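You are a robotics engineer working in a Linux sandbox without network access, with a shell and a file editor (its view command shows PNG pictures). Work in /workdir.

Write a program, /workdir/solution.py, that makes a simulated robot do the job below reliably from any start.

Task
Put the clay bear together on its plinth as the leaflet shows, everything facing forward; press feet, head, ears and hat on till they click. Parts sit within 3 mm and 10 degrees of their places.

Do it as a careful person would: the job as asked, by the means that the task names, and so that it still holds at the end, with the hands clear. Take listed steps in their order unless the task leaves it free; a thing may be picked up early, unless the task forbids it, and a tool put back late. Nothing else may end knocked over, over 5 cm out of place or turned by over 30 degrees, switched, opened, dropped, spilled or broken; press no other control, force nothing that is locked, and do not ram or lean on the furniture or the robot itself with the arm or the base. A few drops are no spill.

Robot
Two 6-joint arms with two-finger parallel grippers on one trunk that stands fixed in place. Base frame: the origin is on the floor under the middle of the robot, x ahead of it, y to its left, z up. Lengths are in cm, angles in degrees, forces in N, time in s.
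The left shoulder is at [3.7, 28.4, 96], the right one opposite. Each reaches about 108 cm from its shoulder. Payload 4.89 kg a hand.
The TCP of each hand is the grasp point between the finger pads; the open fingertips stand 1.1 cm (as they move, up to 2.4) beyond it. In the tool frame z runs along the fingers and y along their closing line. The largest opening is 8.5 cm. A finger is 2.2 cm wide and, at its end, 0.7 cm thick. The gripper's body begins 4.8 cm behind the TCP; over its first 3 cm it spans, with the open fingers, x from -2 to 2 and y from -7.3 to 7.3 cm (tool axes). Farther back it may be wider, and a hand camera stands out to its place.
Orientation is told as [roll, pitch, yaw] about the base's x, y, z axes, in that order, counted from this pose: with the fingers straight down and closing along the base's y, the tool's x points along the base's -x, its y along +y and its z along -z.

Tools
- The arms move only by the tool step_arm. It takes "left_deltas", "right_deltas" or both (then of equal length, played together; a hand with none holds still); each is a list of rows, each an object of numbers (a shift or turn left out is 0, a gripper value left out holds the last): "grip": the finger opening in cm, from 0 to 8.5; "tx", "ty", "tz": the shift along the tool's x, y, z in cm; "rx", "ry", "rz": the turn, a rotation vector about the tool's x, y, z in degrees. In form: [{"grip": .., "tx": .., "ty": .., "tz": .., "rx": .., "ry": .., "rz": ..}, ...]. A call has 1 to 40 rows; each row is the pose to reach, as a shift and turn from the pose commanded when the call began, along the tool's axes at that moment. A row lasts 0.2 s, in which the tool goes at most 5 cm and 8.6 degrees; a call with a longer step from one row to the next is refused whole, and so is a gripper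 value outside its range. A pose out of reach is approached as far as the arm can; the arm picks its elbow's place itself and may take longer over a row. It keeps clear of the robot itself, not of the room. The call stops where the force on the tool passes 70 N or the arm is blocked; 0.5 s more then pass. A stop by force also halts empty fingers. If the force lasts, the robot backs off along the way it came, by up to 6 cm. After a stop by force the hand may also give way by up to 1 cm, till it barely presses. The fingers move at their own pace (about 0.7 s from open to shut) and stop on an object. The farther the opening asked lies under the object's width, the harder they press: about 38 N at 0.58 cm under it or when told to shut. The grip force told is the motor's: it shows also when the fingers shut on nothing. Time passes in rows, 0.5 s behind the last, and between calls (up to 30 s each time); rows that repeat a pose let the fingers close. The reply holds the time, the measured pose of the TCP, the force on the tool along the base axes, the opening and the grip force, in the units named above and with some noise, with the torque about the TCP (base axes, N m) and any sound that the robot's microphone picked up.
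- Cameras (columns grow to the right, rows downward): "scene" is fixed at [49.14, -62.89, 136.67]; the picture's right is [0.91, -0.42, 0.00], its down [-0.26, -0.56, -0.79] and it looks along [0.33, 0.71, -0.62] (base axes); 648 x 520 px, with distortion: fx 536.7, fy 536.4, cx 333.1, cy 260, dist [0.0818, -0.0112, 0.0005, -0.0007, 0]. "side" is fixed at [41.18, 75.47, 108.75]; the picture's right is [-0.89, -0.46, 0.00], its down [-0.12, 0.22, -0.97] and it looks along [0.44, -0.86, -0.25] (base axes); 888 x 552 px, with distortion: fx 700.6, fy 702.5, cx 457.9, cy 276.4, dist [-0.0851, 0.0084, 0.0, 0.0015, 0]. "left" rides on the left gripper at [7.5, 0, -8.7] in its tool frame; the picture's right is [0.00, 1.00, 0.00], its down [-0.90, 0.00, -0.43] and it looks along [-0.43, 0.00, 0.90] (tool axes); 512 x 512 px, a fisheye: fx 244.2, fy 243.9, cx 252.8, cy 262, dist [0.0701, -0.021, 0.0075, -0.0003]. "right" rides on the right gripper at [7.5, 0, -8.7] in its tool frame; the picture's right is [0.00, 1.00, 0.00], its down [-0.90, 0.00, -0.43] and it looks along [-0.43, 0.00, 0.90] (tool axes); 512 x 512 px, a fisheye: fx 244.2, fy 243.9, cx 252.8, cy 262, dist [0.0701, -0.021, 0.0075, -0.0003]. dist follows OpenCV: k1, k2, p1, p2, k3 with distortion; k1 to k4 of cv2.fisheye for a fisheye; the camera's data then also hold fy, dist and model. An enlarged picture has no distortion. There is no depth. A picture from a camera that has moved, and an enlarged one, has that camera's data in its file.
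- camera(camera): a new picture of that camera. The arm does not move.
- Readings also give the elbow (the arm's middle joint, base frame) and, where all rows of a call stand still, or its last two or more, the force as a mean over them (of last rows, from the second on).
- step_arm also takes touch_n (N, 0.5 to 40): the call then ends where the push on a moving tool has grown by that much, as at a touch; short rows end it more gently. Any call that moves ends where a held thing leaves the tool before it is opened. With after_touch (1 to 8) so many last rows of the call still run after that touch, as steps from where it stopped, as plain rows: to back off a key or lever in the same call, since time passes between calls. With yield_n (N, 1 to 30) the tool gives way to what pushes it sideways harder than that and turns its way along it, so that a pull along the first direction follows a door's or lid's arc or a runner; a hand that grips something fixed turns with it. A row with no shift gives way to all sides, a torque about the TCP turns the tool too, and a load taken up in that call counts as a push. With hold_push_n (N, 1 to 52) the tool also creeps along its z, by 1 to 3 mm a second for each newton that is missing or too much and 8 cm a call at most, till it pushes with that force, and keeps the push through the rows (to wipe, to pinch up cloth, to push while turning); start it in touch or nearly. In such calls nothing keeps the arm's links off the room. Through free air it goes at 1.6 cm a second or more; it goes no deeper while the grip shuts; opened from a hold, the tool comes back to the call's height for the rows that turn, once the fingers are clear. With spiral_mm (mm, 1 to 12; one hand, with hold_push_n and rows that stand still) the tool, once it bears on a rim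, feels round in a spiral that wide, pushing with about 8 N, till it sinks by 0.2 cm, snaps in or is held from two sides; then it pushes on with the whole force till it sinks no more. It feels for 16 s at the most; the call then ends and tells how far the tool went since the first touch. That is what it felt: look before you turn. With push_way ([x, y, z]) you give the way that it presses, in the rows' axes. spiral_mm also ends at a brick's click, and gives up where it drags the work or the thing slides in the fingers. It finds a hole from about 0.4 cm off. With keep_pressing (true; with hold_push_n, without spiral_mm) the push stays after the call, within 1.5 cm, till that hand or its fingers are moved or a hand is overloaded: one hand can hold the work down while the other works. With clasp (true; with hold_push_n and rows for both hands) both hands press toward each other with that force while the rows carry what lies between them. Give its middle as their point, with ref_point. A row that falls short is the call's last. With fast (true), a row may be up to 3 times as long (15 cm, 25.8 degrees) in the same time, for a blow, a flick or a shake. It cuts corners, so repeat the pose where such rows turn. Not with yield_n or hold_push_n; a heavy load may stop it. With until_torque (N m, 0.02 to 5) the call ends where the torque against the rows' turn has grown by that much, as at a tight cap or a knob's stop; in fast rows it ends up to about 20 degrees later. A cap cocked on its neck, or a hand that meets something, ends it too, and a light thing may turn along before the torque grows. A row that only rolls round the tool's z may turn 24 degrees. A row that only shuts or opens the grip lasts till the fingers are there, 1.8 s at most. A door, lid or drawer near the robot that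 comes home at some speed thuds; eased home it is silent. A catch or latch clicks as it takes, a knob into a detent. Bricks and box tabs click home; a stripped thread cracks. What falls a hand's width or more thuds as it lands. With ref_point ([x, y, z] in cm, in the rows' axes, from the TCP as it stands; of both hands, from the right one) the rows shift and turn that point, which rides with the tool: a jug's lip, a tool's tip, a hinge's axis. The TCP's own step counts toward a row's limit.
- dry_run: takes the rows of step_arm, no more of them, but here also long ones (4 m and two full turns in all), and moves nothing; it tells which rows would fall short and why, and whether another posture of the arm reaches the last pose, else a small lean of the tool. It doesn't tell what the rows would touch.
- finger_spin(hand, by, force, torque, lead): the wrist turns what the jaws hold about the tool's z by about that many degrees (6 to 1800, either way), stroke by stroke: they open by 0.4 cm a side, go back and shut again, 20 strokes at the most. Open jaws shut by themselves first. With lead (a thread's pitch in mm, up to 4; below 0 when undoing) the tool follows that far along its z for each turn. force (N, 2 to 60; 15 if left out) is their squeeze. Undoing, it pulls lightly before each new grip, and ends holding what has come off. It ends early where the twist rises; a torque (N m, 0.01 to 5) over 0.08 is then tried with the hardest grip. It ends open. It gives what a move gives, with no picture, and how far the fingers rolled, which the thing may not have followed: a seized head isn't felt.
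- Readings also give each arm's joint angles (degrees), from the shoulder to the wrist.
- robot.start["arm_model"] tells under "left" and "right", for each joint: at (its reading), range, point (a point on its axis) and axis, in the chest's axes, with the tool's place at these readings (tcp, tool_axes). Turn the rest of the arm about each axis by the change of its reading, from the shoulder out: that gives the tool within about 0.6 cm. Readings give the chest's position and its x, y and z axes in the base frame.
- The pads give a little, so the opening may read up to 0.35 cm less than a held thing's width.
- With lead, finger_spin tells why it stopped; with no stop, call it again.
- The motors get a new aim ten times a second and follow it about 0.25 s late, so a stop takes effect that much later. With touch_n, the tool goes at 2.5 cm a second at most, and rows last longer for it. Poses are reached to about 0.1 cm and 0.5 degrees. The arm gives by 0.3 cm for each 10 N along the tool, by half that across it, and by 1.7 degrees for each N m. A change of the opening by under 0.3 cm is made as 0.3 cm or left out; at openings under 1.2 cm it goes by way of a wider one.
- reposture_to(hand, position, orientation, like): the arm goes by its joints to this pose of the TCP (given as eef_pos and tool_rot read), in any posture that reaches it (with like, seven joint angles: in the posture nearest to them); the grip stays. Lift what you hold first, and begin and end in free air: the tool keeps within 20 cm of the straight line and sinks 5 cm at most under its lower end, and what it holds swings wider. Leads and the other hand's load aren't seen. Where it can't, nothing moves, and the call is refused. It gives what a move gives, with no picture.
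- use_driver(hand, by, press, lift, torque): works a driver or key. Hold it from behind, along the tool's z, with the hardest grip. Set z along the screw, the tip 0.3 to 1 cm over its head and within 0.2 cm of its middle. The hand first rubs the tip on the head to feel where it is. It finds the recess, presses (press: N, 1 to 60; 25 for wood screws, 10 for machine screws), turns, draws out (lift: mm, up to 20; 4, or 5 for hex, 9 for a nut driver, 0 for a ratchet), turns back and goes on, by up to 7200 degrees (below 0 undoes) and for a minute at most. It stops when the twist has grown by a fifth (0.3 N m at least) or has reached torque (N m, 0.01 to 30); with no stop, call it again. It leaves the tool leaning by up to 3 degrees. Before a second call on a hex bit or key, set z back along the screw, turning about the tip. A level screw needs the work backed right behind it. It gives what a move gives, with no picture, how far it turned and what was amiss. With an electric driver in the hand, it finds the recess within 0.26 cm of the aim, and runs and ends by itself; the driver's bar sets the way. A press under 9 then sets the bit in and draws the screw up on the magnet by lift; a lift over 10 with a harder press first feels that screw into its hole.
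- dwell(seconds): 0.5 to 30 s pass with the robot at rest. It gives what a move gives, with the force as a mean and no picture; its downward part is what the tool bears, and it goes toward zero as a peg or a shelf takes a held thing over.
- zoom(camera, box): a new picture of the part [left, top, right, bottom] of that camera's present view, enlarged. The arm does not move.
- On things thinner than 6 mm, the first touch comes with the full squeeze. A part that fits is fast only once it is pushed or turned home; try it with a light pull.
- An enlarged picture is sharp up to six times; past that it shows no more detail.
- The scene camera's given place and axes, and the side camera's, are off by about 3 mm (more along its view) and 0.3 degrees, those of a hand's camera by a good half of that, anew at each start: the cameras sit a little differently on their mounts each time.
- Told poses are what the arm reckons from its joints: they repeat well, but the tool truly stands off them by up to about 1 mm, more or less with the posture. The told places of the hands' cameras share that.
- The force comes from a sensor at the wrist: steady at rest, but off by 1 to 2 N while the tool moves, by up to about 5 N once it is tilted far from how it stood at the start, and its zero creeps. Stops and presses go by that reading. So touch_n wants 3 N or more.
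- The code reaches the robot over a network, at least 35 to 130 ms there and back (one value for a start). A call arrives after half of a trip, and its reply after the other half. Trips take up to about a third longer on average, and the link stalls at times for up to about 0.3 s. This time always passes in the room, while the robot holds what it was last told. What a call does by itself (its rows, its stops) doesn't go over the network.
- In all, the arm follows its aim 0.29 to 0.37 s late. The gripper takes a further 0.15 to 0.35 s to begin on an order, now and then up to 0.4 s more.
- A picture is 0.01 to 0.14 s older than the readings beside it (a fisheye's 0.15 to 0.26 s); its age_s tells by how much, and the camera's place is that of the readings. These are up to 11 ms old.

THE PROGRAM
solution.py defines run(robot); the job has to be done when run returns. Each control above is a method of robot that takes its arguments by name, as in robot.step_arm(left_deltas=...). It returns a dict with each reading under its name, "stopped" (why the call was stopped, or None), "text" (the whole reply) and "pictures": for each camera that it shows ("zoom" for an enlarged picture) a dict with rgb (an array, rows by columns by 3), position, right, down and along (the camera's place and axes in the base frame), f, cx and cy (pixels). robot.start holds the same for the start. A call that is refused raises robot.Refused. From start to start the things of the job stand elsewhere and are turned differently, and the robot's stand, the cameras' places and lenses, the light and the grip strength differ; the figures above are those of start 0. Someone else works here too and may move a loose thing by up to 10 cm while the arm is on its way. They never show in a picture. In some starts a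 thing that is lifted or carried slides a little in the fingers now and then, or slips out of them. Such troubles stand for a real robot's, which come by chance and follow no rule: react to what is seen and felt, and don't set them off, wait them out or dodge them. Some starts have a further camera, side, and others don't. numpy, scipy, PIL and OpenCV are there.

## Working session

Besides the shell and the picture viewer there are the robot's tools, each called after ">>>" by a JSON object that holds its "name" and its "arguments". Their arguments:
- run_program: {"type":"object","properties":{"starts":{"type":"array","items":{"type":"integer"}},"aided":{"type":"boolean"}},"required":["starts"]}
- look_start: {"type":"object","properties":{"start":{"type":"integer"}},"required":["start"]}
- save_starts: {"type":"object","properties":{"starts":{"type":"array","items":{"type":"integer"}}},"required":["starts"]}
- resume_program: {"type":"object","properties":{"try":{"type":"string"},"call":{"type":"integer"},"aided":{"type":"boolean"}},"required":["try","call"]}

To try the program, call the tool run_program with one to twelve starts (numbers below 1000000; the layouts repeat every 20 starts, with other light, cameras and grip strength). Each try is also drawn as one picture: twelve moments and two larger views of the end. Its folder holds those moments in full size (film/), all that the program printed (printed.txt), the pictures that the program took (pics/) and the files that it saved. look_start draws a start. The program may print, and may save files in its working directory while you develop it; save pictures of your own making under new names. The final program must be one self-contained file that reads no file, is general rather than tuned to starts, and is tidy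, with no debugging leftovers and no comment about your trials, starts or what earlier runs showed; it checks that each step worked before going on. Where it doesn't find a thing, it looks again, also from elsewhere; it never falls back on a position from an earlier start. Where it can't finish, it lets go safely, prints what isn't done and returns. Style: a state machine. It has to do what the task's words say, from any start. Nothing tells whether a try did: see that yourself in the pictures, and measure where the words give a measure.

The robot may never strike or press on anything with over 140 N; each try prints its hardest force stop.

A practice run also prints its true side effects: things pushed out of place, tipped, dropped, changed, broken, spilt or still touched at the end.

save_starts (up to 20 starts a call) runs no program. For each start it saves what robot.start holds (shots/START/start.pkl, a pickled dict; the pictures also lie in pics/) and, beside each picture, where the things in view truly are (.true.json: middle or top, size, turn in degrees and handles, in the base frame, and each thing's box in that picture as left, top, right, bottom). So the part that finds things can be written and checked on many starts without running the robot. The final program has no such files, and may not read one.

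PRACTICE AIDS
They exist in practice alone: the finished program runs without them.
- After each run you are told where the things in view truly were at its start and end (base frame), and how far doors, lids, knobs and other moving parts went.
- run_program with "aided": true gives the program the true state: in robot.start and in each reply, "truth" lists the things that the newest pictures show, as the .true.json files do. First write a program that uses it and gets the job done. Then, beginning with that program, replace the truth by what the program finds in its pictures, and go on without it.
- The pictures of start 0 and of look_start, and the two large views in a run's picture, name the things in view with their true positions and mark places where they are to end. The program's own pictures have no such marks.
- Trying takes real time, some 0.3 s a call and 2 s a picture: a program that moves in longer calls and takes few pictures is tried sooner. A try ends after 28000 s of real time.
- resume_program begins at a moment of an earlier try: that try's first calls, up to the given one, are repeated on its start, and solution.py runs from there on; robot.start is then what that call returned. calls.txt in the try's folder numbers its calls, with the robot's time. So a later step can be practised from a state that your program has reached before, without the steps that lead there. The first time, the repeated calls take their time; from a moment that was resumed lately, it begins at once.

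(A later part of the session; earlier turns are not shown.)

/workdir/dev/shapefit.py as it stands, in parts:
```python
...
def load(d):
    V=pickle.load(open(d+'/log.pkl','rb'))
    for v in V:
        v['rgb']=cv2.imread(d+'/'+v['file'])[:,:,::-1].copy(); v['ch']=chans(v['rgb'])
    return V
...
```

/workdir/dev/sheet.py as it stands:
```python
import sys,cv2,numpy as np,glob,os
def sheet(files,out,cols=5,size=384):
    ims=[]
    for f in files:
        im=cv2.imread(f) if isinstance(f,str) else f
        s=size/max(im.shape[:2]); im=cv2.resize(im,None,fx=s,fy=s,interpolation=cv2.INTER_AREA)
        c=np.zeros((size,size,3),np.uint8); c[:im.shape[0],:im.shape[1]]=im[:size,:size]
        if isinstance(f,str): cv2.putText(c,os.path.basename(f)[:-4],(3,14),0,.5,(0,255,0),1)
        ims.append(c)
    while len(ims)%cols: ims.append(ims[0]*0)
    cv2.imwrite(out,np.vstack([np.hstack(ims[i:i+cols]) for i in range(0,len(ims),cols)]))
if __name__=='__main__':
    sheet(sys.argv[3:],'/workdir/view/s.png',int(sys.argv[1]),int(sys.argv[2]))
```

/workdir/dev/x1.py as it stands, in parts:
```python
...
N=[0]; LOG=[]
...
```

```bash
cd /workdir && cat src/d_vision.py src/e_hand.py dev/x1.py dev/load.py
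```

```text
# -------------------------------------------------------------------- vision

class View:
    """A picture from a hand camera, with where the camera and the hand were."""

    def __init__(self, picture, mount, tool, width, tint):
        self.rgb, self.tool, self.width, self.tint = picture["rgb"], tool, width, tint
        self.size = np.array(self.rgb.shape[1::-1])
        self.focal = np.array([picture["f"], picture.get("fy", picture["f"])])
        self.middle = np.array([picture["cx"], picture["cy"]])
        self.bend = picture["dist"] if picture.get("model") == "fisheye" else None
        self.told = pose(np.array([picture[k] for k in ("right", "down", "along")]).T, picture["position"])
        self.camera = self.told @ mount
        self.cache = {}

    def posed(self, camera):
        view = copy.copy(self)
        view.camera = camera
        return view

    @property
    def eye(self):
        return self.camera[:3, 3]

    def fisheye(self, theta):
        return theta * (1 + sum(k * theta ** (2 * i + 2) for i, k in enumerate(self.bend)))

    def project(self, points):
        c = (np.atleast_2d(points) - self.eye) @ self.camera[:3, :3]
        if self.bend is None:
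            return c[:, :2] / np.maximum(c[:, 2:], 0.5) * self.focal + self.middle
        r = np.hypot(c[:, 0], c[:, 1]) + 1e-9
        return c[:, :2] * (self.fisheye(np.arctan2(r, c[:, 2])) / r)[:, None] * self.focal + self.middle

    def ground(self, pixel, z):
        """Where the ray of a pixel meets the level z."""
        flat = (np.asarray(pixel) - self.middle) / self.focal
        if self.bend is not None:
            thetas = np.linspace(0, 1.5, 300)
            flat = unit(flat) * np.tan(np.interp(length(flat), self.fisheye(thetas), thetas))
        ray = self.camera[:3, :3] @ np.r_[flat, 1]
        return self.eye + ray * (z - self.eye[2]) / min(ray[2], -1e-3)

    def frames(self, pixels, border=4):
        inside = ((pixels > border) & (pixels < self.size - 1 - border)).all(1)
        if self.bend is not None:
            inside &= np.linalg.norm((pixels - self.middle) / self.focal, axis=1) < 1.15
        return inside

    def behind_hand(self, points, grow=0.04):
        """Which points the camera's own hand hides."""
        to_tool = inverse(self.tool)
        p, eye = apply(to_tool, points), apply(to_tool, self.eye)
        low, high = hand_boxes(self.width)[:, :-2]
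        rays = (eye - p + 1e-9)[:, None]
        a, b = (low - grow - p[:, None]) / rays, (high + grow - p[:, None]) / rays
        return (np.minimum(a, b).max(2).clip(0) < np.maximum(a, b).min(2).clip(max=1)).any(1)

    def sees(self, points, others=(), grow=0.04):
        seen = self.frames(self.project(points)) & ~self.behind_hand(points, grow)
        for thing in others:
            back = inverse(thing.pose)
            local, eye = apply(back, points), apply(back, self.eye)
            for solid in thing.shape.solids:
                seen &= ~solid.hides(local, eye, -0.03)
        return seen

    def layer(self, name):
        """A colour channel or a colour mask, with the table's wood balanced to grey."""
        if "colour" not in self.cache:
            self.cache["colour"] = cv2.GaussianBlur(self.rgb.astype(np.float32), (0, 0), 0.8) / np.float32(255 * self.tint)
        if name not in self.cache:
            r, g, b = np.moveaxis(self.cache["colour"], 2, 0)
            self.cache[name] = np.ascontiguousarray({
                "red": lambda: r - g, "blue": lambda: (b - r) / 2, "yellow": lambda: g - b, "light": lambda: (r + g) / 2,
                "is red": lambda: (g < 0.66 * r) & (r > 0.12),
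                "is blue": lambda: (b > 2.7 * r) & (g > 1.45 * r) & (b > 0.25),
                "is yellow": lambda: (b < 0.55 * g) & (g > 0.7 * r) & (g > 0.2),
                "is pale": lambda: (b > 1.17 * r) & (b < 2 * r) & (g > 0.8 * r) & (r > 0.33),
                "is wood": lambda: (abs(g - r) < 0.2 * r) & (b > 0.65 * r) & (b < 1.22 * r) & (r > 0.1),
            }[name](), np.float32)
        return self.cache[name]

    def sample(self, name, pixels):
        pixels = np.asarray(pixels, np.float32)
        flat = pixels.reshape(-1, 2)
        rows = np.resize(flat, (-(-len(flat) // 512), 512, 2))
        values = cv2.remap(self.layer(name), rows, None, cv2.INTER_LINEAR, borderMode=cv2.BORDER_REPLICATE)
        return values.reshape(-1, *values.shape[2:])[:len(flat)].reshape(pixels.shape[:-1] + values.shape[2:])


def wood_tint(rgb):
    """The colour of the table in a picture that is mostly table."""
    pixels = rgb.reshape(-1, 3).astype(float) + 1
    g, b = pixels[:, 1] / pixels[:, 0], pixels[:, 2] / pixels[:, 0]
    wood = (b > 0.4) & (b < 0.7) & (g > 0.68) & (g < 0.93) & (g - b > 0.17) & (pixels[:, 0] > 80)
    return np.array([1, np.median(g[wood]), np.median(b[wood])]) if wood.sum() > 2000 else np.array([1, 0.81, 0.57])


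def outline(view, thing, others=(), spacing=5.0):
    """The visible edges of a thing: points, their outward normals in the picture, inks and loop sizes."""
    eye = apply(inverse(thing.pose), view.eye)
    points, normals, inks, sizes = [], [], [], []
    for piece in thing.shape.solids + thing.shape.marks:
        if isinstance(piece, Solid):
            pixels = view.project(apply(thing.pose, piece.points))
            order = cv2.convexHull(pixels.astype(np.float32), returnPoints=False)[:, 0]
            loop, pixels, facing = piece.points[order], pixels[order], np.ones(len(order), bool)
        else:
            loop, pixels = piece.rim, view.project(apply(thing.pose, piece.rim))
            rays = eye - loop
            facing = np.sum(rays * piece.rim_normals, 1) > 0.25 * np.linalg.norm(rays, axis=1)
            if not facing.any():
                continue
        sides = np.roll(pixels, -1, 0) - pixels
        lengths = np.linalg.norm(sides, axis=1) + 1e-9
        ends = np.r_[0, np.cumsum(lengths)]
        marks = np.arange(spacing / 2, ends[-1], max(spacing, ends[-1] / 220))
        k = np.searchsorted(ends, marks) - 1
        share = ((marks - ends[k]) / lengths[k])[:, None]
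        found = loop[k] * (1 - share) + np.roll(loop, -1, 0)[k] * share
        area = cv2.contourArea(pixels.astype(np.float32), True)
        keep = facing[k]
        for solid in thing.shape.solids:
            if solid is not piece and (isinstance(piece, Solid) or solid is not thing.shape.solids[0]):
                keep = keep & ~solid.hides(found, eye, -0.02)
        points.append(apply(thing.pose, found[keep]))
        normals.append((np.c_[sides[k, 1], -sides[k, 0]] / lengths[k, None] * np.sign(area))[keep])
        inks += [piece.ink] * int(keep.sum())
        sizes += [abs(area) / ends[-1] * 2] * int(keep.sum())
    points = np.vstack(points)
    seen = view.sees(points, others)
    return points[seen], np.vstack(normals)[seen], np.array(inks)[seen], np.array(sizes)[seen]


def edges(view, thing, others, reach):
    """Seek the picture's edges within reach (cm) of a thing's outline.

    Gives the outline's points where one was found, how far off it is (cm), the way
    in space in which that is measured, and how many points were looked at.
    """
    points, normals, inks, sizes = outline(view, thing, others)
    if len(points) == 0:
        return np.zeros((0, 3)), np.zeros(0), np.zeros((0, 3)), 0
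    local = (points - view.eye) @ view.camera[:3, :3]
    scale = view.focal[0] / local[:, 2]
    span = float(np.clip(reach * np.median(scale), 2.5, 70))
    step = max(0.5, span / 30)
    ticks = np.arange(-span - 4 * step, span + 4.1 * step, step)
    lines = view.project(points)[:, None] + ticks[None, :, None] * normals[:, None]
    fall = np.zeros(lines.shape[:2])
    blur = max(1.0, 0.004 * np.median(scale), step) / step
    for ink in set(inks):
        mine = inks == ink
        name = "colour" if ink == "any" else ink.lstrip("-")
        slope = gaussian_filter1d(view.sample(name, lines[mine]), blur, axis=1, order=1) * blur
        if ink == "any":
            fall[mine] = np.sqrt(np.mean(slope ** 2, 2))
        else:
            fall[mine] = slope if ink[0] == "-" else -slope
    score = fall / (1 + (ticks / span) ** 2) * (abs(ticks) <= np.maximum(2.5, 0.8 * sizes)[:, None])
    best = score[:, 2:-2].argmax(1) + 2
    before, peak, after = (fall[np.arange(len(best)), best + d] for d in (-1, 0, 1))
    found = (peak > 0.014) & (peak >= before) & (peak >= after)
    offset = ticks[best] + step * np.clip(0.5 * (before - after) / (before - 2 * peak + after - 1e-9), -1, 1)
    ways = np.c_[normals, -np.sum(normals * local[:, :2], 1) / local[:, 2]] @ view.camera[:3, :3].T
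    return points[found], (offset / scale)[found], ways[found], len(points)


def robust_step(rows, offsets, weights, prior, strayed, width):
    """The step that best meets the rows, with outliers played down and a pull back to the prior."""
    step = np.zeros(rows.shape[1])
    for shrink in (2.5, 1.7, 1.2, 1, 1):
        w = weights / (1 + ((offsets - rows @ step) / (width * shrink)) ** 2) ** 2
        step = np.linalg.solve(rows.T @ (rows * w[:, None]) + prior, rows.T @ (w * offsets) - prior @ strayed)
    return step


def leeway(degrees, cm, axes=np.eye(3)):
    """How far a pose may be off, about and along these axes, as an information matrix."""
    both = np.kron(np.eye(2), axes)
    spread = np.r_[np.radians(degrees) * np.ones(3), cm * np.ones(3)]
    return both @ np.diag(spread ** -2.0) @ both.T


RESTING = leeway((0.15, 0.15, 30), (2, 2, 0.03))
COARSE, FINE = (0.6, 0.35, 0.2, 0.12, 0.08, 0.08), (0.25, 0.15, 0.08, 0.08)


def fit(thing, views, prior, others=(), reaches=COARSE):
    """Fit a thing's outline to the views.  Gives the thing as fitted and the share of its outline that agrees."""
    start, agreement = thing, 0.0
    for reach in reaches:
        rows, offsets, weights, looked = [], [], [], 0
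        for view in views:
            points, offset, ways, count = edges(view, thing, others, reach)
            rows.append(np.c_[np.cross(points - thing.centre, ways), ways])
            offsets.append(offset)
            weights.append(np.full(len(offset), min(1, 60 / max(count, 1)) / max(0.008, reach / 12) ** 2))
            looked += count
        rows, offsets = np.vstack(rows), np.concatenate(offsets)
        if len(offsets) < 12:
            return start, 0.0
        strayed = np.r_[rotation_vector(thing.pose @ inverse(start.pose)), thing.centre - start.centre]
        step = robust_step(rows, offsets, np.concatenate(weights), prior, strayed, max(0.025, reach / 3.5))
        thing = thing.at(shifted(turned(thing.pose, rotation(step[:3]), thing.centre), step[3:]))
        agreement = np.sum(abs(offsets - rows @ step) < (0.035 if len(views) == 1 else 0.055)) / looked
    return thing, float(agreement)


def calibrate(plinth, views, mount):
    """Fit the plinth and a camera's error on its mount to views from different sides."""
    prior = np.zeros((12 + 3 * len(views),) * 2)
    prior[:6, :6] = leeway((0.1, 0.1, 20), 2)
    prior[6:12, 6:12] = leeway(0.17, (0.15, 0.15, 0.22))
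    prior[12:, 12:] = np.eye(3 * len(views)) / 0.03 ** 2
    state = np.r_[np.zeros(6), rotation_vector(mount), mount[:3, 3], np.zeros(3 * len(views))]
    start = plinth
    for reach in (0.7, 0.5, 0.3, 0.15, 0.1, 0.08):
        rows, offsets = [], []
        for i, view in enumerate(views):
            view = view.posed(shifted(view.told @ mount, state[12 + 3 * i:15 + 3 * i]))
            points, offset, ways, _ = edges(view, plinth, (), reach)
            row = np.zeros((len(points), len(state)))
            row[:, :6] = np.c_[np.cross(points - plinth.centre, ways), ways]
            row[:, 6:12] = -np.c_[np.cross(points - view.eye, ways) @ view.camera[:3, :3], ways @ view.camera[:3, :3]]
            row[:, 12 + 3 * i:15 + 3 * i] = -ways
            rows.append(row)
            offsets.append(offset)
        offsets = np.concatenate(offsets)
        weights = np.full(len(offsets), 0.2 / max(0.012, reach / 12) ** 2)
        state += robust_step(np.vstack(rows), offsets, weights, prior, state, max(0.025, reach / 3.5))
        plinth = start.at(shifted(turned(start.pose, rotation(state[:3]), start.centre), state[3:6]))
        mount = pose(rotation(state[6:9]), state[9:12])
    return plinth, mount


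# --------------------------------------------------------------------- a hand

class Trouble(Exception):
    """A step did not go as planned; the state machine looks again and goes on from what it finds."""


class Hand:
    """Moves one arm and takes its camera's pictures."""

    def __init__(self, robot, side, readings):
        self.robot, self.side, self.readings = robot, side, readings
        self.arm = Kinematics(robot.start, side)
        self.lens = robot.start["pictures"][side]
        self.mount, self.tint = np.eye(4), wood_tint(self.lens["rgb"])

    @property
    def pose(self):
        return tool_pose(self.readings, self.side)

    @property
    def width(self):
        return self.readings[self.side + "_width"]

    @property
    def squeeze(self):
        return self.readings[self.side + "_finger_force"]

    @property
    def force(self):
        return np.array(self.readings[self.side + "_wrist_force"])

    def send(self, rows, **options):
        reply = self.robot.step_arm(**{self.side + "_deltas": rows}, **options)
        self.readings.update(reply)
        return reply

    def follow(self, poses, grip=None, **options):
        """Go through these poses, one a row.  Gives the reply of the last call."""
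        while True:
            origin, rows = self.pose, []
            for T in poses[:40]:
                if twist(origin, T) > 150:
                    break
                step = inverse(origin) @ T
                values = np.r_[step[:3, 3], np.degrees(rotation_vector(step))]
                rows.append(dict(zip(("tx", "ty", "tz", "rx", "ry", "rz"), values.tolist())))
            if grip is not None:
                rows = [dict(row, grip=float(np.clip(grip, 0, WIDEST))) for row in rows]
            reply, poses = self.send(rows, **options), poses[len(rows):]
            if reply["stopped"] or not poses:
                return reply

    def line(self, goal, cm=1.0, rest=2, **options):
        """Go straight to a pose at so many cm a row, and rest there for some rows."""
        here = self.pose
        n = int(max(length(goal[:3, 3] - here[:3, 3]) / cm, twist(here, goal) / 5)) + 1
        return self.follow([between(here, goal, (i + 1) / n) for i in range(n)] + [goal] * rest, **options)

    def grip(self, width):
        return self.send([{"grip": float(np.clip(width, 0, WIDEST))}])

    def view(self, picture):
        return View(picture, self.mount, self.pose, self.width, self.tint)

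    def wide(self):
        return self.view(self.robot.camera(camera=self.side)["pictures"][self.side])

    def aimed(self, tool=None, width=None):
        """What the camera would see from this pose of the tool, without a picture."""
        tool = self.pose if tool is None else tool
        return View(self.lens, self.mount, tool, self.width if width is None else width, self.tint).posed(
            tool @ LENS @ self.mount)

    def close_up(self, points, border=1.0):
        """An enlarged picture that holds these points with a border (cm) round them."""
        lens = self.aimed()
        pixels = lens.project(points)
        room = border * lens.focal[0] / np.linalg.norm(np.atleast_2d(points) - lens.eye, axis=1).min()
        low, high = pixels.min(0) - room, pixels.max(0) + room
        half = np.clip((high - low).max() / 2, 42, 170)
        middle = np.clip((low + high) / 2, half + 8, lens.size - half - 8)
        box = [int(v) for v in (*(middle - half), *(middle + half))]
        return self.view(self.robot.zoom(camera=self.side, box=box)["pictures"]["zoom"])


import pickle
N=[0]; LOG=[]
def draw(view,things,others=(),k=1):
    im=view.rgb[:,:,::-1].copy()
    for t in things:
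        p=outline(view,t,[o for o in list(things)+list(others) if o is not t])[0]
        for u in view.project(p): cv2.circle(im,tuple(int(round(c)) for c in u),1,(0,255,0),-1)
    return im
def keep(tag,view,things):
    cv2.imwrite(f'v{N[0]:03d}_{tag}.png',draw(view,things)); N[0]+=1
    v=copy.copy(view); v.cache={}; LOG.append((tag,{k:x for k,x in v.__dict__.items()},[(t.kind,t.pose) for t in things])); pickle.dump(LOG,open('views.pkl','wb'))
def jmove(h,T,hi=None,grip=None):
    pts=[h.pose]
    if hi:
        A=h.pose; A[2,3]=max(A[2,3],hi); B=T.copy(); B[2,3]=max(B[2,3],hi); pts+=[A,B]
    pts.append(T); out=[]
    for A,B in zip(pts,pts[1:]):
        a,b=h.arm.solve(A,False),h.arm.solve(B,False)
        if h.arm.solve(B) is None: print('  !! out of reach',np.round(b))
        n=int(max(length(A[:3,3]-B[:3,3])/3,abs(a-b).max()/5))+1
        out+=[h.arm.forward(a+(b-a)*(i+1)/n) for i in range(n)]
    r=h.follow(out+[T,T],grip=grip)
    if r['stopped']: print('  STOP',r['stopped'])
def grasp(closing,approach,tip,w):
    y,z=unit(closing),unit(approach); return pose(np.array([np.cross(y,z),y,z]).T,np.array(tip)-fingertip(w)*z)
def st(h,r,tag):
    extra={k:v for k,v in r.items() if k not in('text','pictures','truth','stopped','t') and not k.startswith(('left_','right_','chest','left joints','right joints'))}
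    print(f"   {tag}: t={r['t']} pos={r[h.side+'_eef_pos']} F={r[h.side+'_wrist_force']} tq={r[h.side+'_torque']} w={h.width} sq={h.squeeze}",(r['stopped'] or '')[:70],extra or '')
def show(T): return f"{np.round(T[:3,3],3)} rot {np.round(np.degrees(rotation_vector(T)),1)}"
def calib(h,pl):
    V=[]; s=1 if h.side=='left' else -1
    for yaw,lean,dist in((0,10,20),(-70*s,30,24),(40*s,35,27)):
        R=turn(Z,yaw)@turn(Y,-lean)@FINGERS_DOWN; d=R@turn(Y,-15)@Z
        jmove(h,pose(R,pl.centre-dist*d-R@LENS[:3,3]),hi=92); V.append(h.close_up(apply(pl.pose,pl.shape.corners)))
    pl,h.mount=calibrate(pl,V,h.mount); print('calib',show(pl.pose),show(h.mount)); return pl
def in_hand(h,view,th,rel,others=()):
    f,a=fit(th.at(h.pose@rel),[view],leeway((1.5,3,1.5),(.1,.05,.1),h.pose[:3,:3]),others,reaches=(.4,.3,.2,.12,.08,.08)); return inverse(h.pose)@f.pose,a,f
def pick(h,th,G,w,shut=0):
    T=th.pose@G; z=T[:3,2]; jmove(h,shifted(T,-6*z),hi=92,grip=w+1.4)
    v=h.close_up(apply(th.pose,th.shape.corners)); th,a=fit(th,[v],RESTING); keep('pre',v,[th]); print(' pre',th.kind,show(th.pose),a)
    T=th.pose@G; h.line(shifted(T,-2*z)); r=h.line(T,cm=.4,touch_n=4); st(h,r,'down'); print('    want',np.round(T[:3,3],2))
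    r=h.grip(shut); st(h,r,'shut'); rel=inverse(h.pose)@th.pose
    r=h.line(shifted(h.pose,(0,0,4))); st(h,r,'lift')
    v=h.close_up(apply(h.pose@rel,th.shape.corners)); rel2,a,f=in_hand(h,v,th,rel); keep('held',v,[f]); print(' held',show(inverse(rel)@rel2),a)
    return rel2
def place(h,th,rel,parent,slot,way,depth,w,others,press=0,hover=2.5):
    d=parent.pose[:3,:3]@way
    jmove(h,shifted(parent.pose@slot@inverse(rel),-(depth+hover)*d),hi=parent.pose[2,3]+(slot@inverse(rel))[2,3]+depth+4 if way[2] else 92)
    for gap in (hover,.4):
        f=th.at(h.pose@rel); v=h.close_up(np.vstack([apply(f.pose,f.shape.corners),apply(parent.pose,parent.shape.corners)]),.5)
        parent,a=fit(parent,[v],leeway((.2,.2,1),(.3,.3,.1)),others+[f],reaches=FINE); rel2,b,f=in_hand(h,v,th,rel,others+[parent]); keep('hover',v,[parent,f])
        print(' hover',show(parent.pose),round(a,2),'| slid',show(inverse(rel)@rel2),round(b,2)); rel=rel2
        T=parent.pose@slot@inverse(rel); h.line(shifted(T,-(depth+.4)*d),cm=.6); print('    off',show(inverse(shifted(T,-(depth+.4)*d))@h.pose))
    r=h.line(shifted(T,.15*d),cm=.15 if depth<1 else .4,touch_n=4); st(h,r,'in'); print('    left to go',round((T[:3,3]-h.pose[:3,3])@d,3))
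    if press:
        for n in (8,14,22,32,45):
            r=h.line(shifted(h.pose,(.3+n*.03)*d),cm=.1,touch_n=min(n,40)); st(h,r,f'press{n}'); print('    left to go',round((T[:3,3]-h.pose[:3,3])@d,3))
            if 'click' in r['text']: print(r['text'][-300:]); break
    r=h.send([{}]); st(h,r,'rest')
    r=h.grip(w+.7); st(h,r,'open'); r=h.line(shifted(h.pose,-5*h.pose[:3,2]),cm=.8); st(h,r,'away')
    f=th.at(parent.pose@slot); v=h.close_up(np.vstack([apply(f.pose,f.shape.corners),apply(parent.pose,parent.shape.corners)]),.5)
    parent,a=fit(parent,[v],leeway((.2,.2,1),(.3,.3,.1)),others+[f],reaches=FINE); f,b=fit(f,[v],leeway(5,.2),others+[parent]); keep('done',v,[parent,f])
    print(' done',show(inverse(parent.pose@slot)@f.pose),round(a,2),round(b,2)); return parent,f
def run(robot):
    rd=dict(robot.start); L,R=Hand(robot,'left',rd),Hand(robot,'right',rd)
    up=lambda k,x,y,yaw:Thing(k,pose(turn(Z,yaw),(x,y,73.5)))
    park=lambda h:jmove(h,pose(FINGERS_DOWN,(48,45 if h is L else -45,103)),hi=98)
    park(R); pl=calib(L,up('plinth',81.8,-4,-90)); tz=pl.pose[2,3]
    up=lambda k,x,y,yaw:Thing(k,pose(turn(Z,yaw),(x,y,tz)))
    on=[]
    for th,s in((up('foot',87.6,9.9,87),1),(up('foot',93.4,12,-166),-1)):
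        G=grasp(-X,-Z,(0,0,.3),2.6) if s==1 else grasp(-X,turn(X,0)@-Z,(0,0,.3),2.6)
        rel=pick(L,th,G,2.6); pl,f=place(L,th,rel,pl,pose(None,(s*2.2,-3.92,PLINTH_TOP)),-Z,.72,2.6,on,1); on.append(f)
    th=up('body',80.3,14.4,-111); rel=pick(L,th,grasp(Y,-Z,(0,0,2.8),4.8),4.8)
    pl,body=place(L,th,rel,pl,pose(None,(0,.4,PLINTH_TOP)),-Z,POST_TOP-PLINTH_TOP,4.8,on); on.append(pl)
    for th,s in((up('arm',72.7,25,-171),-1),(up('arm',91.6,31.2,45),1)):
        rel=pick(L,th,grasp(Y*s,-Z,(.2*s,0,1.6),2.2),2.2)
        body,f=place(L,th,rel,body,pose(None,(s*(BODY_SIDE+ARM_HALF),0,DOWEL_Z-ARM_HOLE_Z)),-s*X,2.0,2.2,on,hover=1.5); on.append(f)
    park(L)
import glob,sys
sys.path.insert(0,'/workdir/dev')
for f in sorted(glob.glob('/workdir/src/[a-z]_*.py')): exec(compile(open(f).read(),f,'exec'),globals())
import pickle,time
from sheet import sheet
np.set_printoptions(precision=3,suppress=True,linewidth=160)
def draw(view,things,others=(),k=2):
    im=cv2.resize(view.rgb[:,:,::-1],None,fx=k,fy=k)
    for t in things:
        p=outline(view,t,[o for o in list(things)+list(others) if o is not t])[0]
        for u in view.project(p): cv2.circle(im,tuple(int(round(c*k+(k-1)/2)) for c in u),k,(0,255,0),-1)
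    return im
```

```bash
cd /workdir && ls runs/006_start0 runs/006_start0/film && cat runs/006_start0/calls.txt | head -80 && python3 dev/sheet.py 4 400 $(ls runs/006_start0/v0*.png | head -12)
```

```text
runs/006_start0:
calls.txt
film
film.png
pics
printed.txt
solution.py
v000_pre.png
v001_held.png
v002_hover.png
v003_hover.png
v004_done.png
v005_pre.png
v006_held.png
v007_hover.png
v008_hover.png
v009_done.png
v010_pre.png
v011_held.png
v012_hover.png
v013_hover.png
v014_done.png
v015_pre.png
v016_held.png
v017_hover.png
v018_hover.png
v019_done.png
v020_pre.png
v021_held.png
v022_hover.png
v023_hover.png
v024_done.png
views.pkl

runs/006_start0/film:
00_0s.png
01_19s.png
02_38s.png
03_54s.png
04_68s.png
05_90s.png
06_103s.png
07_132s.png
08_148s.png
09_175s.png
10_207s.png
11_222s.png
1 2.9 s step_arm
2 7.1 s step_arm
3 7.2 s zoom
4 11.9 s step_arm
5 12.0 s zoom
6 18.8 s step_arm
7 18.9 s zoom
8 27.1 s step_arm
9 32.4 s step_arm
10 32.5 s zoom
11 34.4 s step_arm
12 36.6 s step_arm
13 38.1 s step_arm
14 40.2 s step_arm
15 40.3 s zoom
16 47.7 s step_arm
17 50.4 s step_arm
18 50.6 s zoom
19 52.5 s step_arm
20 52.6 s zoom
21 54.0 s step_arm
22 56.7 s step_arm
23 58.8 s step_arm
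24 61.5 s step_arm
25 64.6 s step_arm
26 68.4 s step_arm
27 72.1 s step_arm
28 73.0 s step_arm
29 74.8 s step_arm
30 77.3 s step_arm
31 77.4 s zoom
32 84.1 s step_arm
33 84.2 s zoom
34 86.4 s step_arm
35 88.7 s step_arm
36 90.3 s step_arm
37 91.8 s step_arm
38 92.0 s zoom
39 97.3 s step_arm
40 97.5 s zoom
41 99.5 s step_arm
42 99.6 s zoom
43 100.9 s step_arm
44 102.5 s step_arm
45 104.6 s step_arm
46 107.3 s step_arm
47 110.4 s step_arm
48 114.1 s step_arm
49 118.7 s step_arm
50 119.6 s step_arm
51 121.8 s step_arm
52 124.3 s step_arm
53 124.4 s zoom
54 132.0 s step_arm
55 132.1 s zoom
56 134.1 s step_arm
57 136.4 s step_arm
58 138.3 s step_arm
59 140.4 s step_arm
60 140.5 s zoom
61 144.5 s step_arm
62 144.6 s zoom
63 146.6 s step_arm
64 146.7 s zoom
65 148.1 s step_arm
66 149.4 s step_arm
67 150.3 s step_arm
68 152.1 s step_arm
69 154.6 s step_arm
70 154.7 s zoom
71 161.1 s step_arm
72 161.2 s zoom
73 163.2 s step_arm
74 165.3 s step_arm
75 166.6 s step_arm
76 168.7 s step_arm
77 168.8 s zoom
78 175.2 s step_arm
79 175.3 s zoom
80 176.9 s step_arm
```

View /workdir/view/s.png

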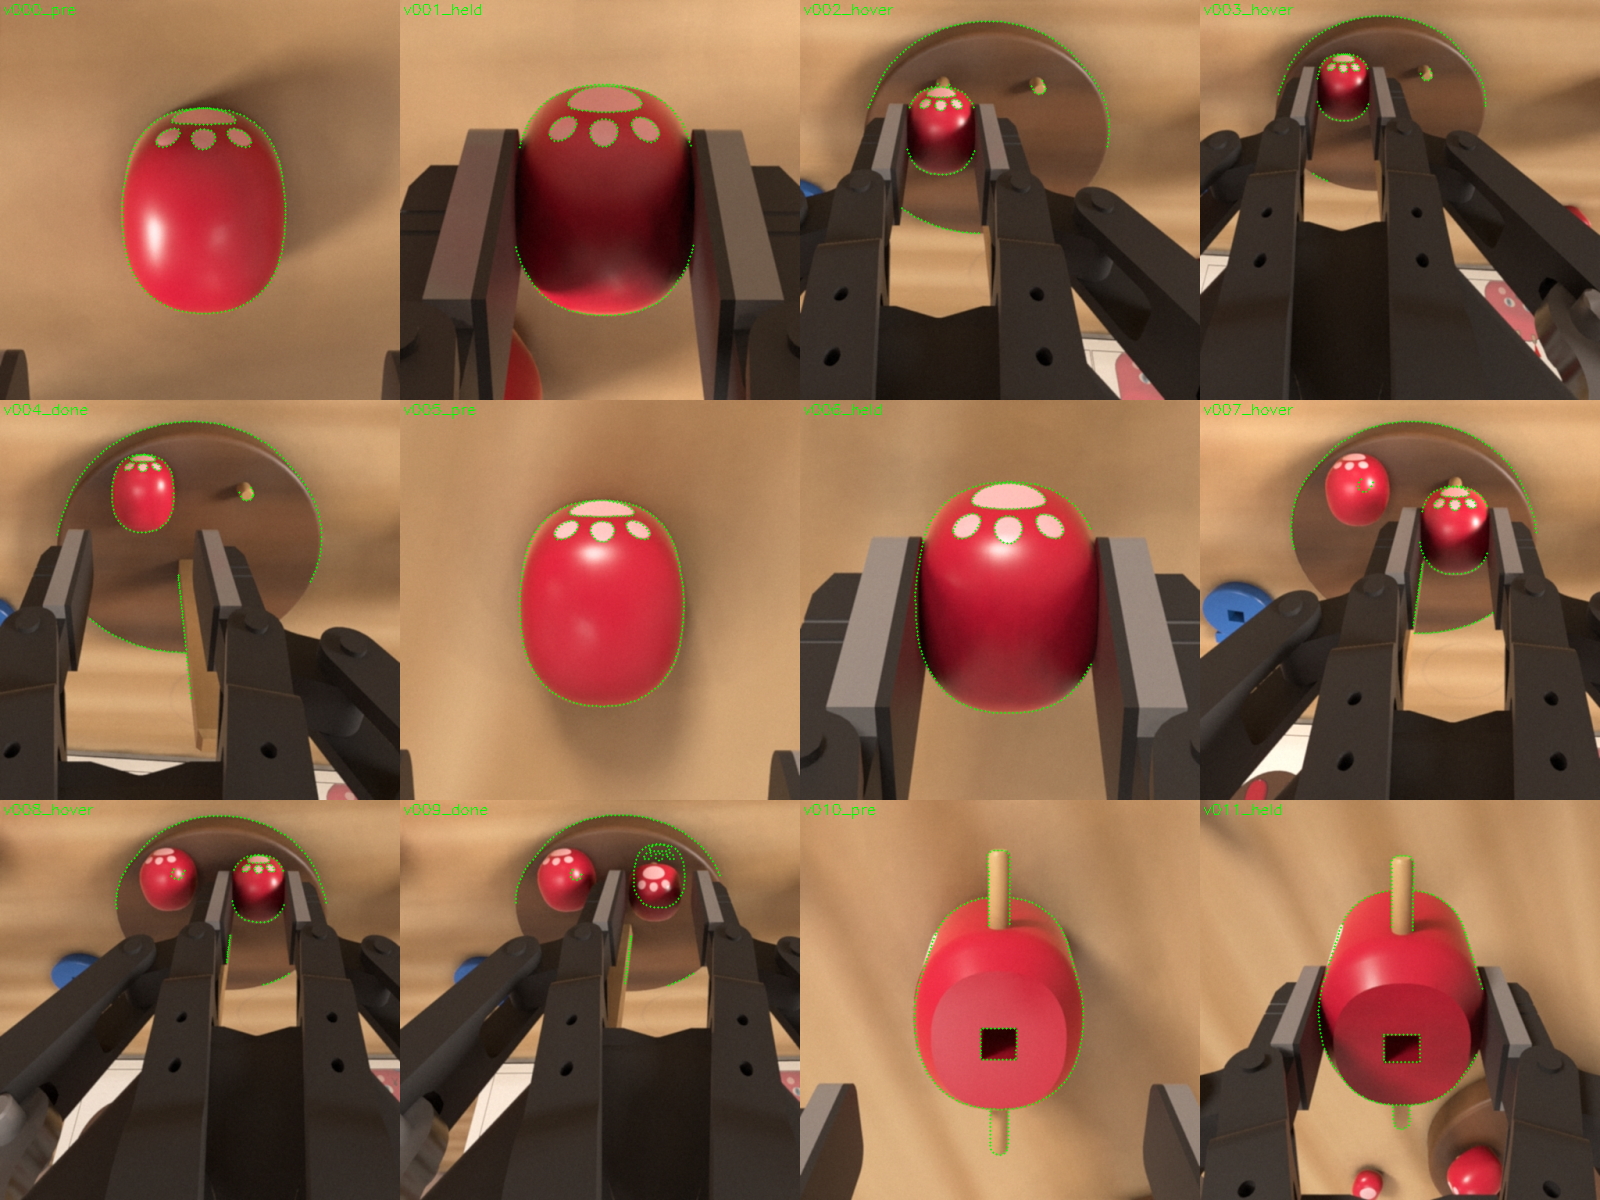

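```bash
cd /workdir && python3 dev/sheet.py 4 400 $(ls runs/006_start0/v0*.png | tail -13 | head -12)
```

```text
(no output)
```

View /workdir/view/s.png

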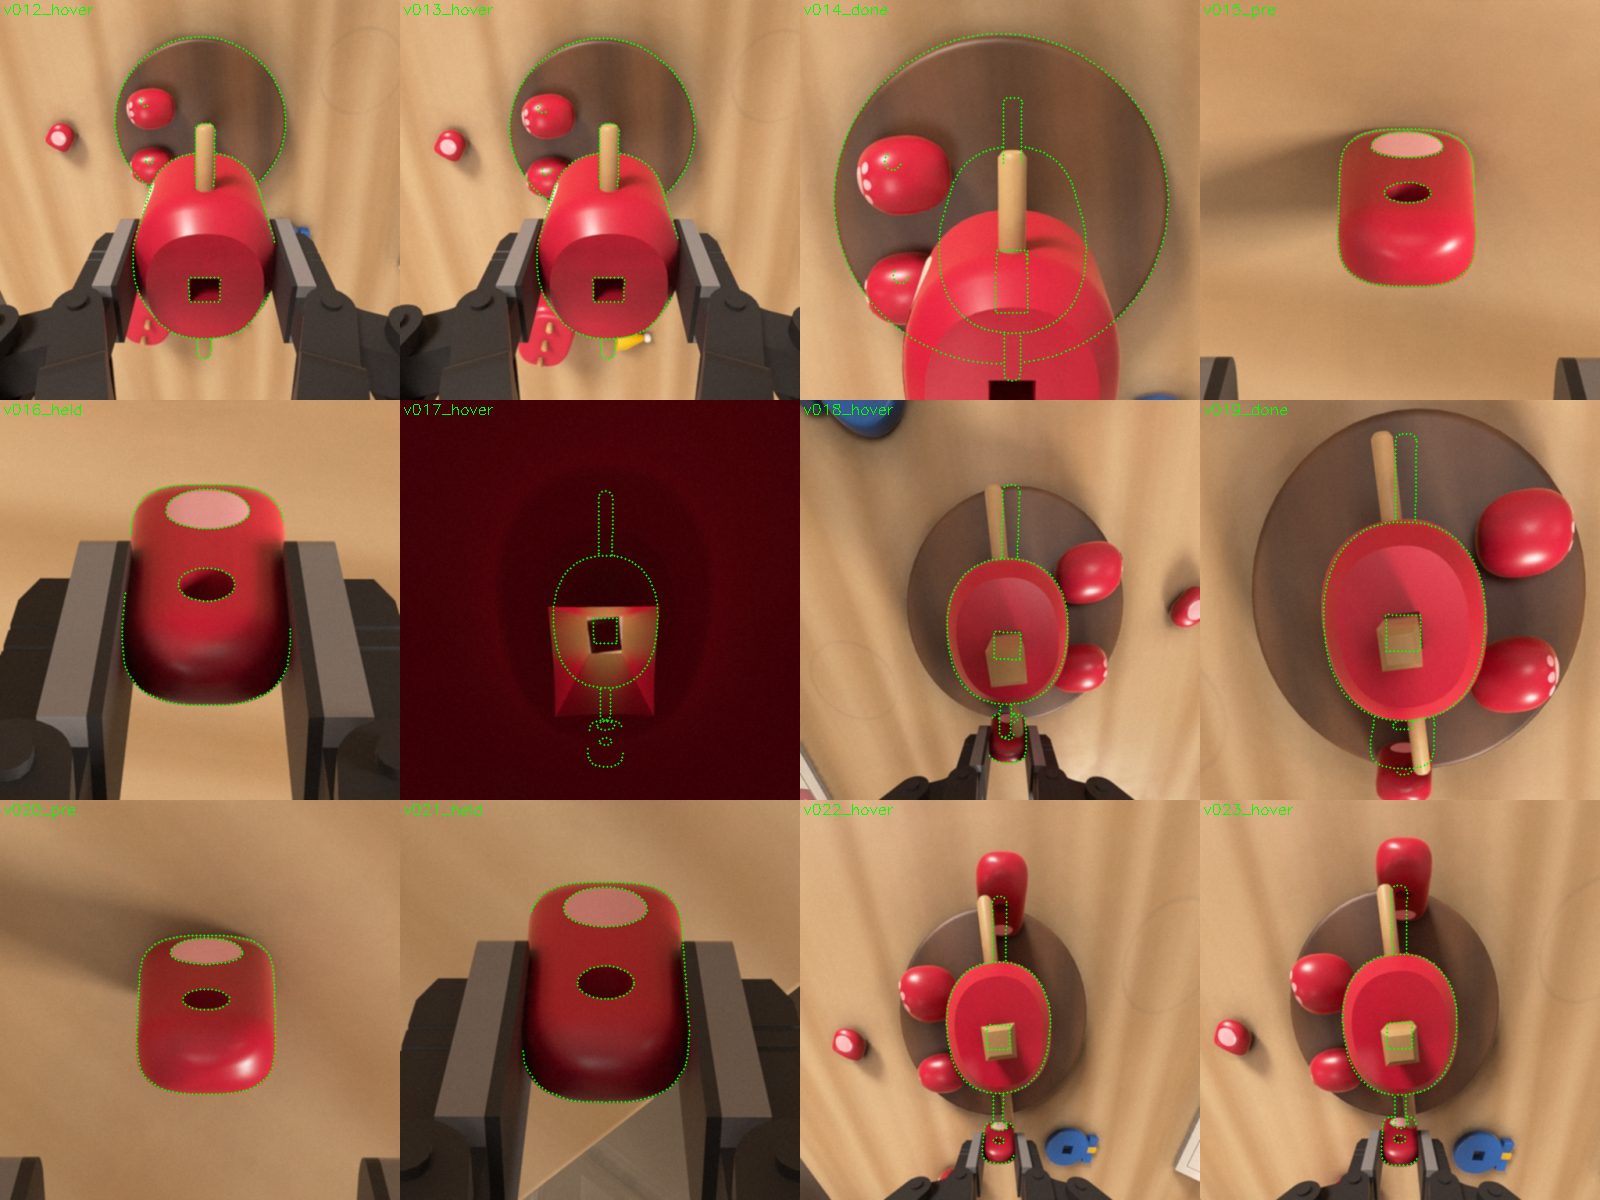

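View /workdir/runs/006_start0/film.png

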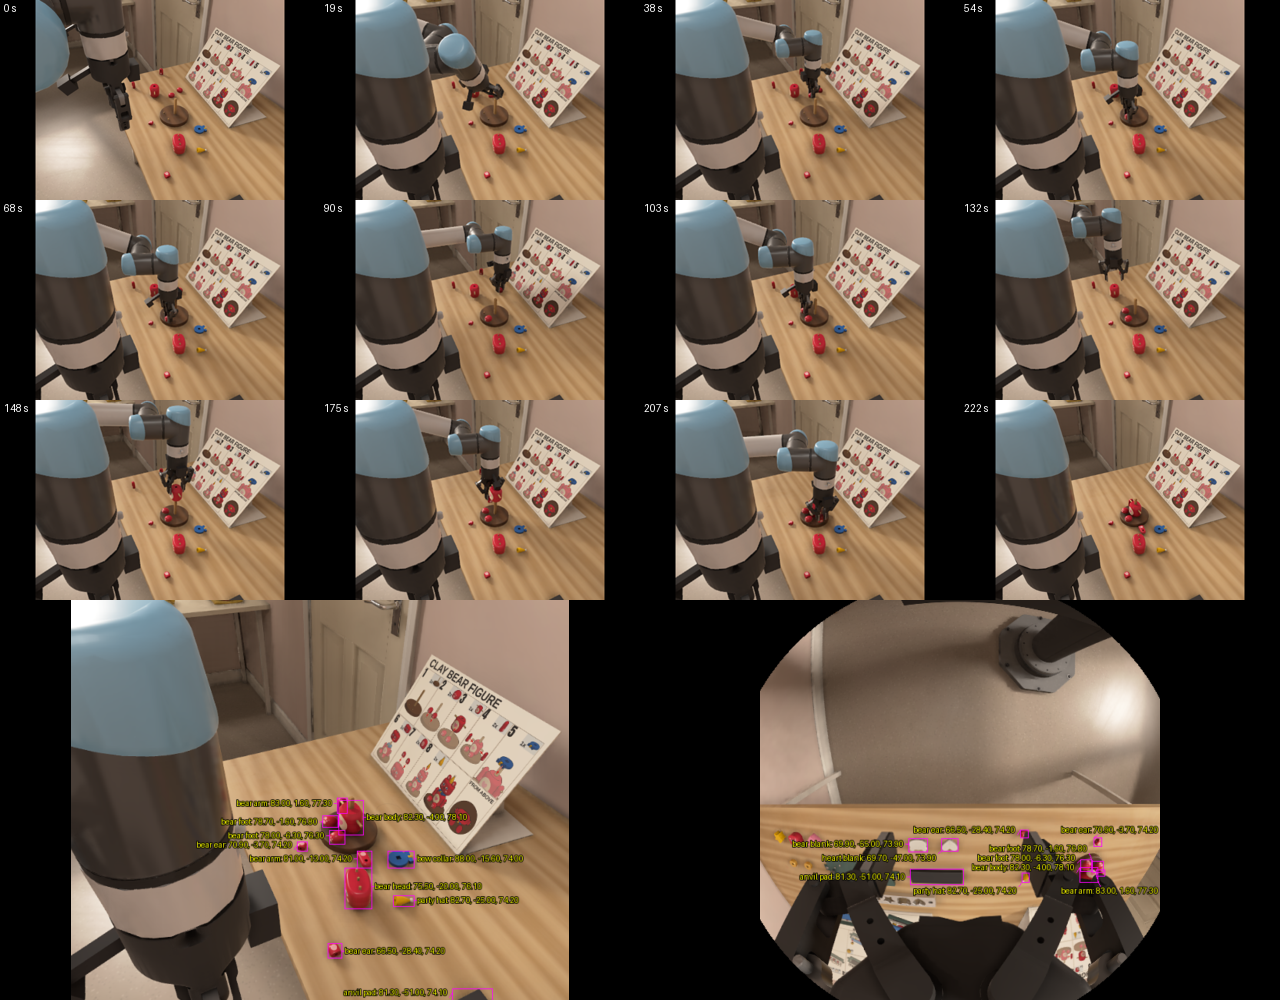

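```bash
cd /workdir
cat dev/truth.py; ls shots/0 shots/0/pics; python3 - <<'EOF'
import json,glob,collections,numpy as np
for s in range(20):
    th={}
    for f in glob.glob(f'/workdir/shots/{s}/pics/*.true.json'):
        d=json.load(open(f))
        d=d if isinstance(d,list) else d.get('things',d)
        for t in d:
            th[(t['name'],tuple(t.get('centre',t.get('top',()))))]=t
    pl=[t for k,t in th.items() if 'plinth' in k[0]]
    print(s,[ (k[0],k[1],t.get('size'),t.get('yaw')) for k,t in th.items() if not k[0].startswith(('bear ear','bear arm','bear foot','bear head','bear body','bow col','party'))] if s<3 else '')
EOF
```

```text
import json,glob
def truth(s):
    th={}
    for f in glob.glob(f'/workdir/shots/{s}/pics/*.true.json'):
        for t in json.load(open(f))['things']:
            th[(t['name'],tuple(t['centre']))]=t
    return [th[k] for k in sorted(th)]
if __name__=='__main__':
    import pickle
    for s in range(20):
        d=pickle.load(open(f'/workdir/shots/{s}/start.pkl','rb'))
        print('---',s,d['left_eef_pos'],d['left_tool_rot'],d['right_eef_pos'],d['right_tool_rot'],d['chest position'],list(d['pictures']), [tuple(p['rgb'].shape[:2]) for p in d['pictures'].values()])
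        print('  '+'; '.join(f"{t['name'].split()[-1]} {t['centre'][0]},{t['centre'][1]} {t['yaw']:.0f}"+(f"/{t['tilt']}" if t['tilt'] else '') for t in truth(s) if t['name'].split()[-1] in('arm','body','ear','foot','head','collar','hat','plinth','leaflet')))
shots/0:
pics
start.pkl

shots/0/pics:
000_left.json
000_left.png
000_left.true.json
000_right.json
000_right.png
000_right.true.json
000_scene.json
000_scene.png
000_scene.true.json
000_side.json
000_side.png
000_side.true.json
0 [('heart blank', (69.7, -47.0, 73.9), [4.0, 3.4, 0.9], -90.0), ('round plinth', (81.8, -4.0, 78.7), [12.8, 12.8, 10.3], -90.0), ('bear blank', (69.9, -55.0, 73.9), [4.5, 3.7, 0.9], -90.0)]
1 [('heart blank', (54.7, -47.0, 73.9), [4.0, 3.4, 0.9], -90.0), ('anvil pad', (66.3, -51.0, 74.1), [14.8, 4.8, 1.2], -90.0), ('bear blank', (54.9, -55.0, 73.9), [4.5, 3.7, 0.9], -90.0), ('star blank', (55.0, -63.0, 73.9), [3.8, 3.6, 0.9], -90.0), ('round plinth', (66.8, -4.0, 78.7), [12.8, 12.8, 10.3], -90.0), ('die plate', (77.8, -62.5, 74.2), [20.8, 5.2, 1.4], -90.0)]
2 [('heart blank', (69.7, -42.0, 73.9), [4.0, 3.4, 0.9], -90.0)]
3 
4 
5 
6 
7 
8 
9 
10 
11 
12 
13 
14 
15 
16 
17 
18 
19 
```

```bash
cd /workdir && python3 dev/sheet.py 4 400 shots/{1,2,3,4}/pics/000_scene.png shots/{1,2,3,4}/pics/000_right.png shots/{1,2,3,4}/pics/000_left.png
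```

```text
(no output)
```

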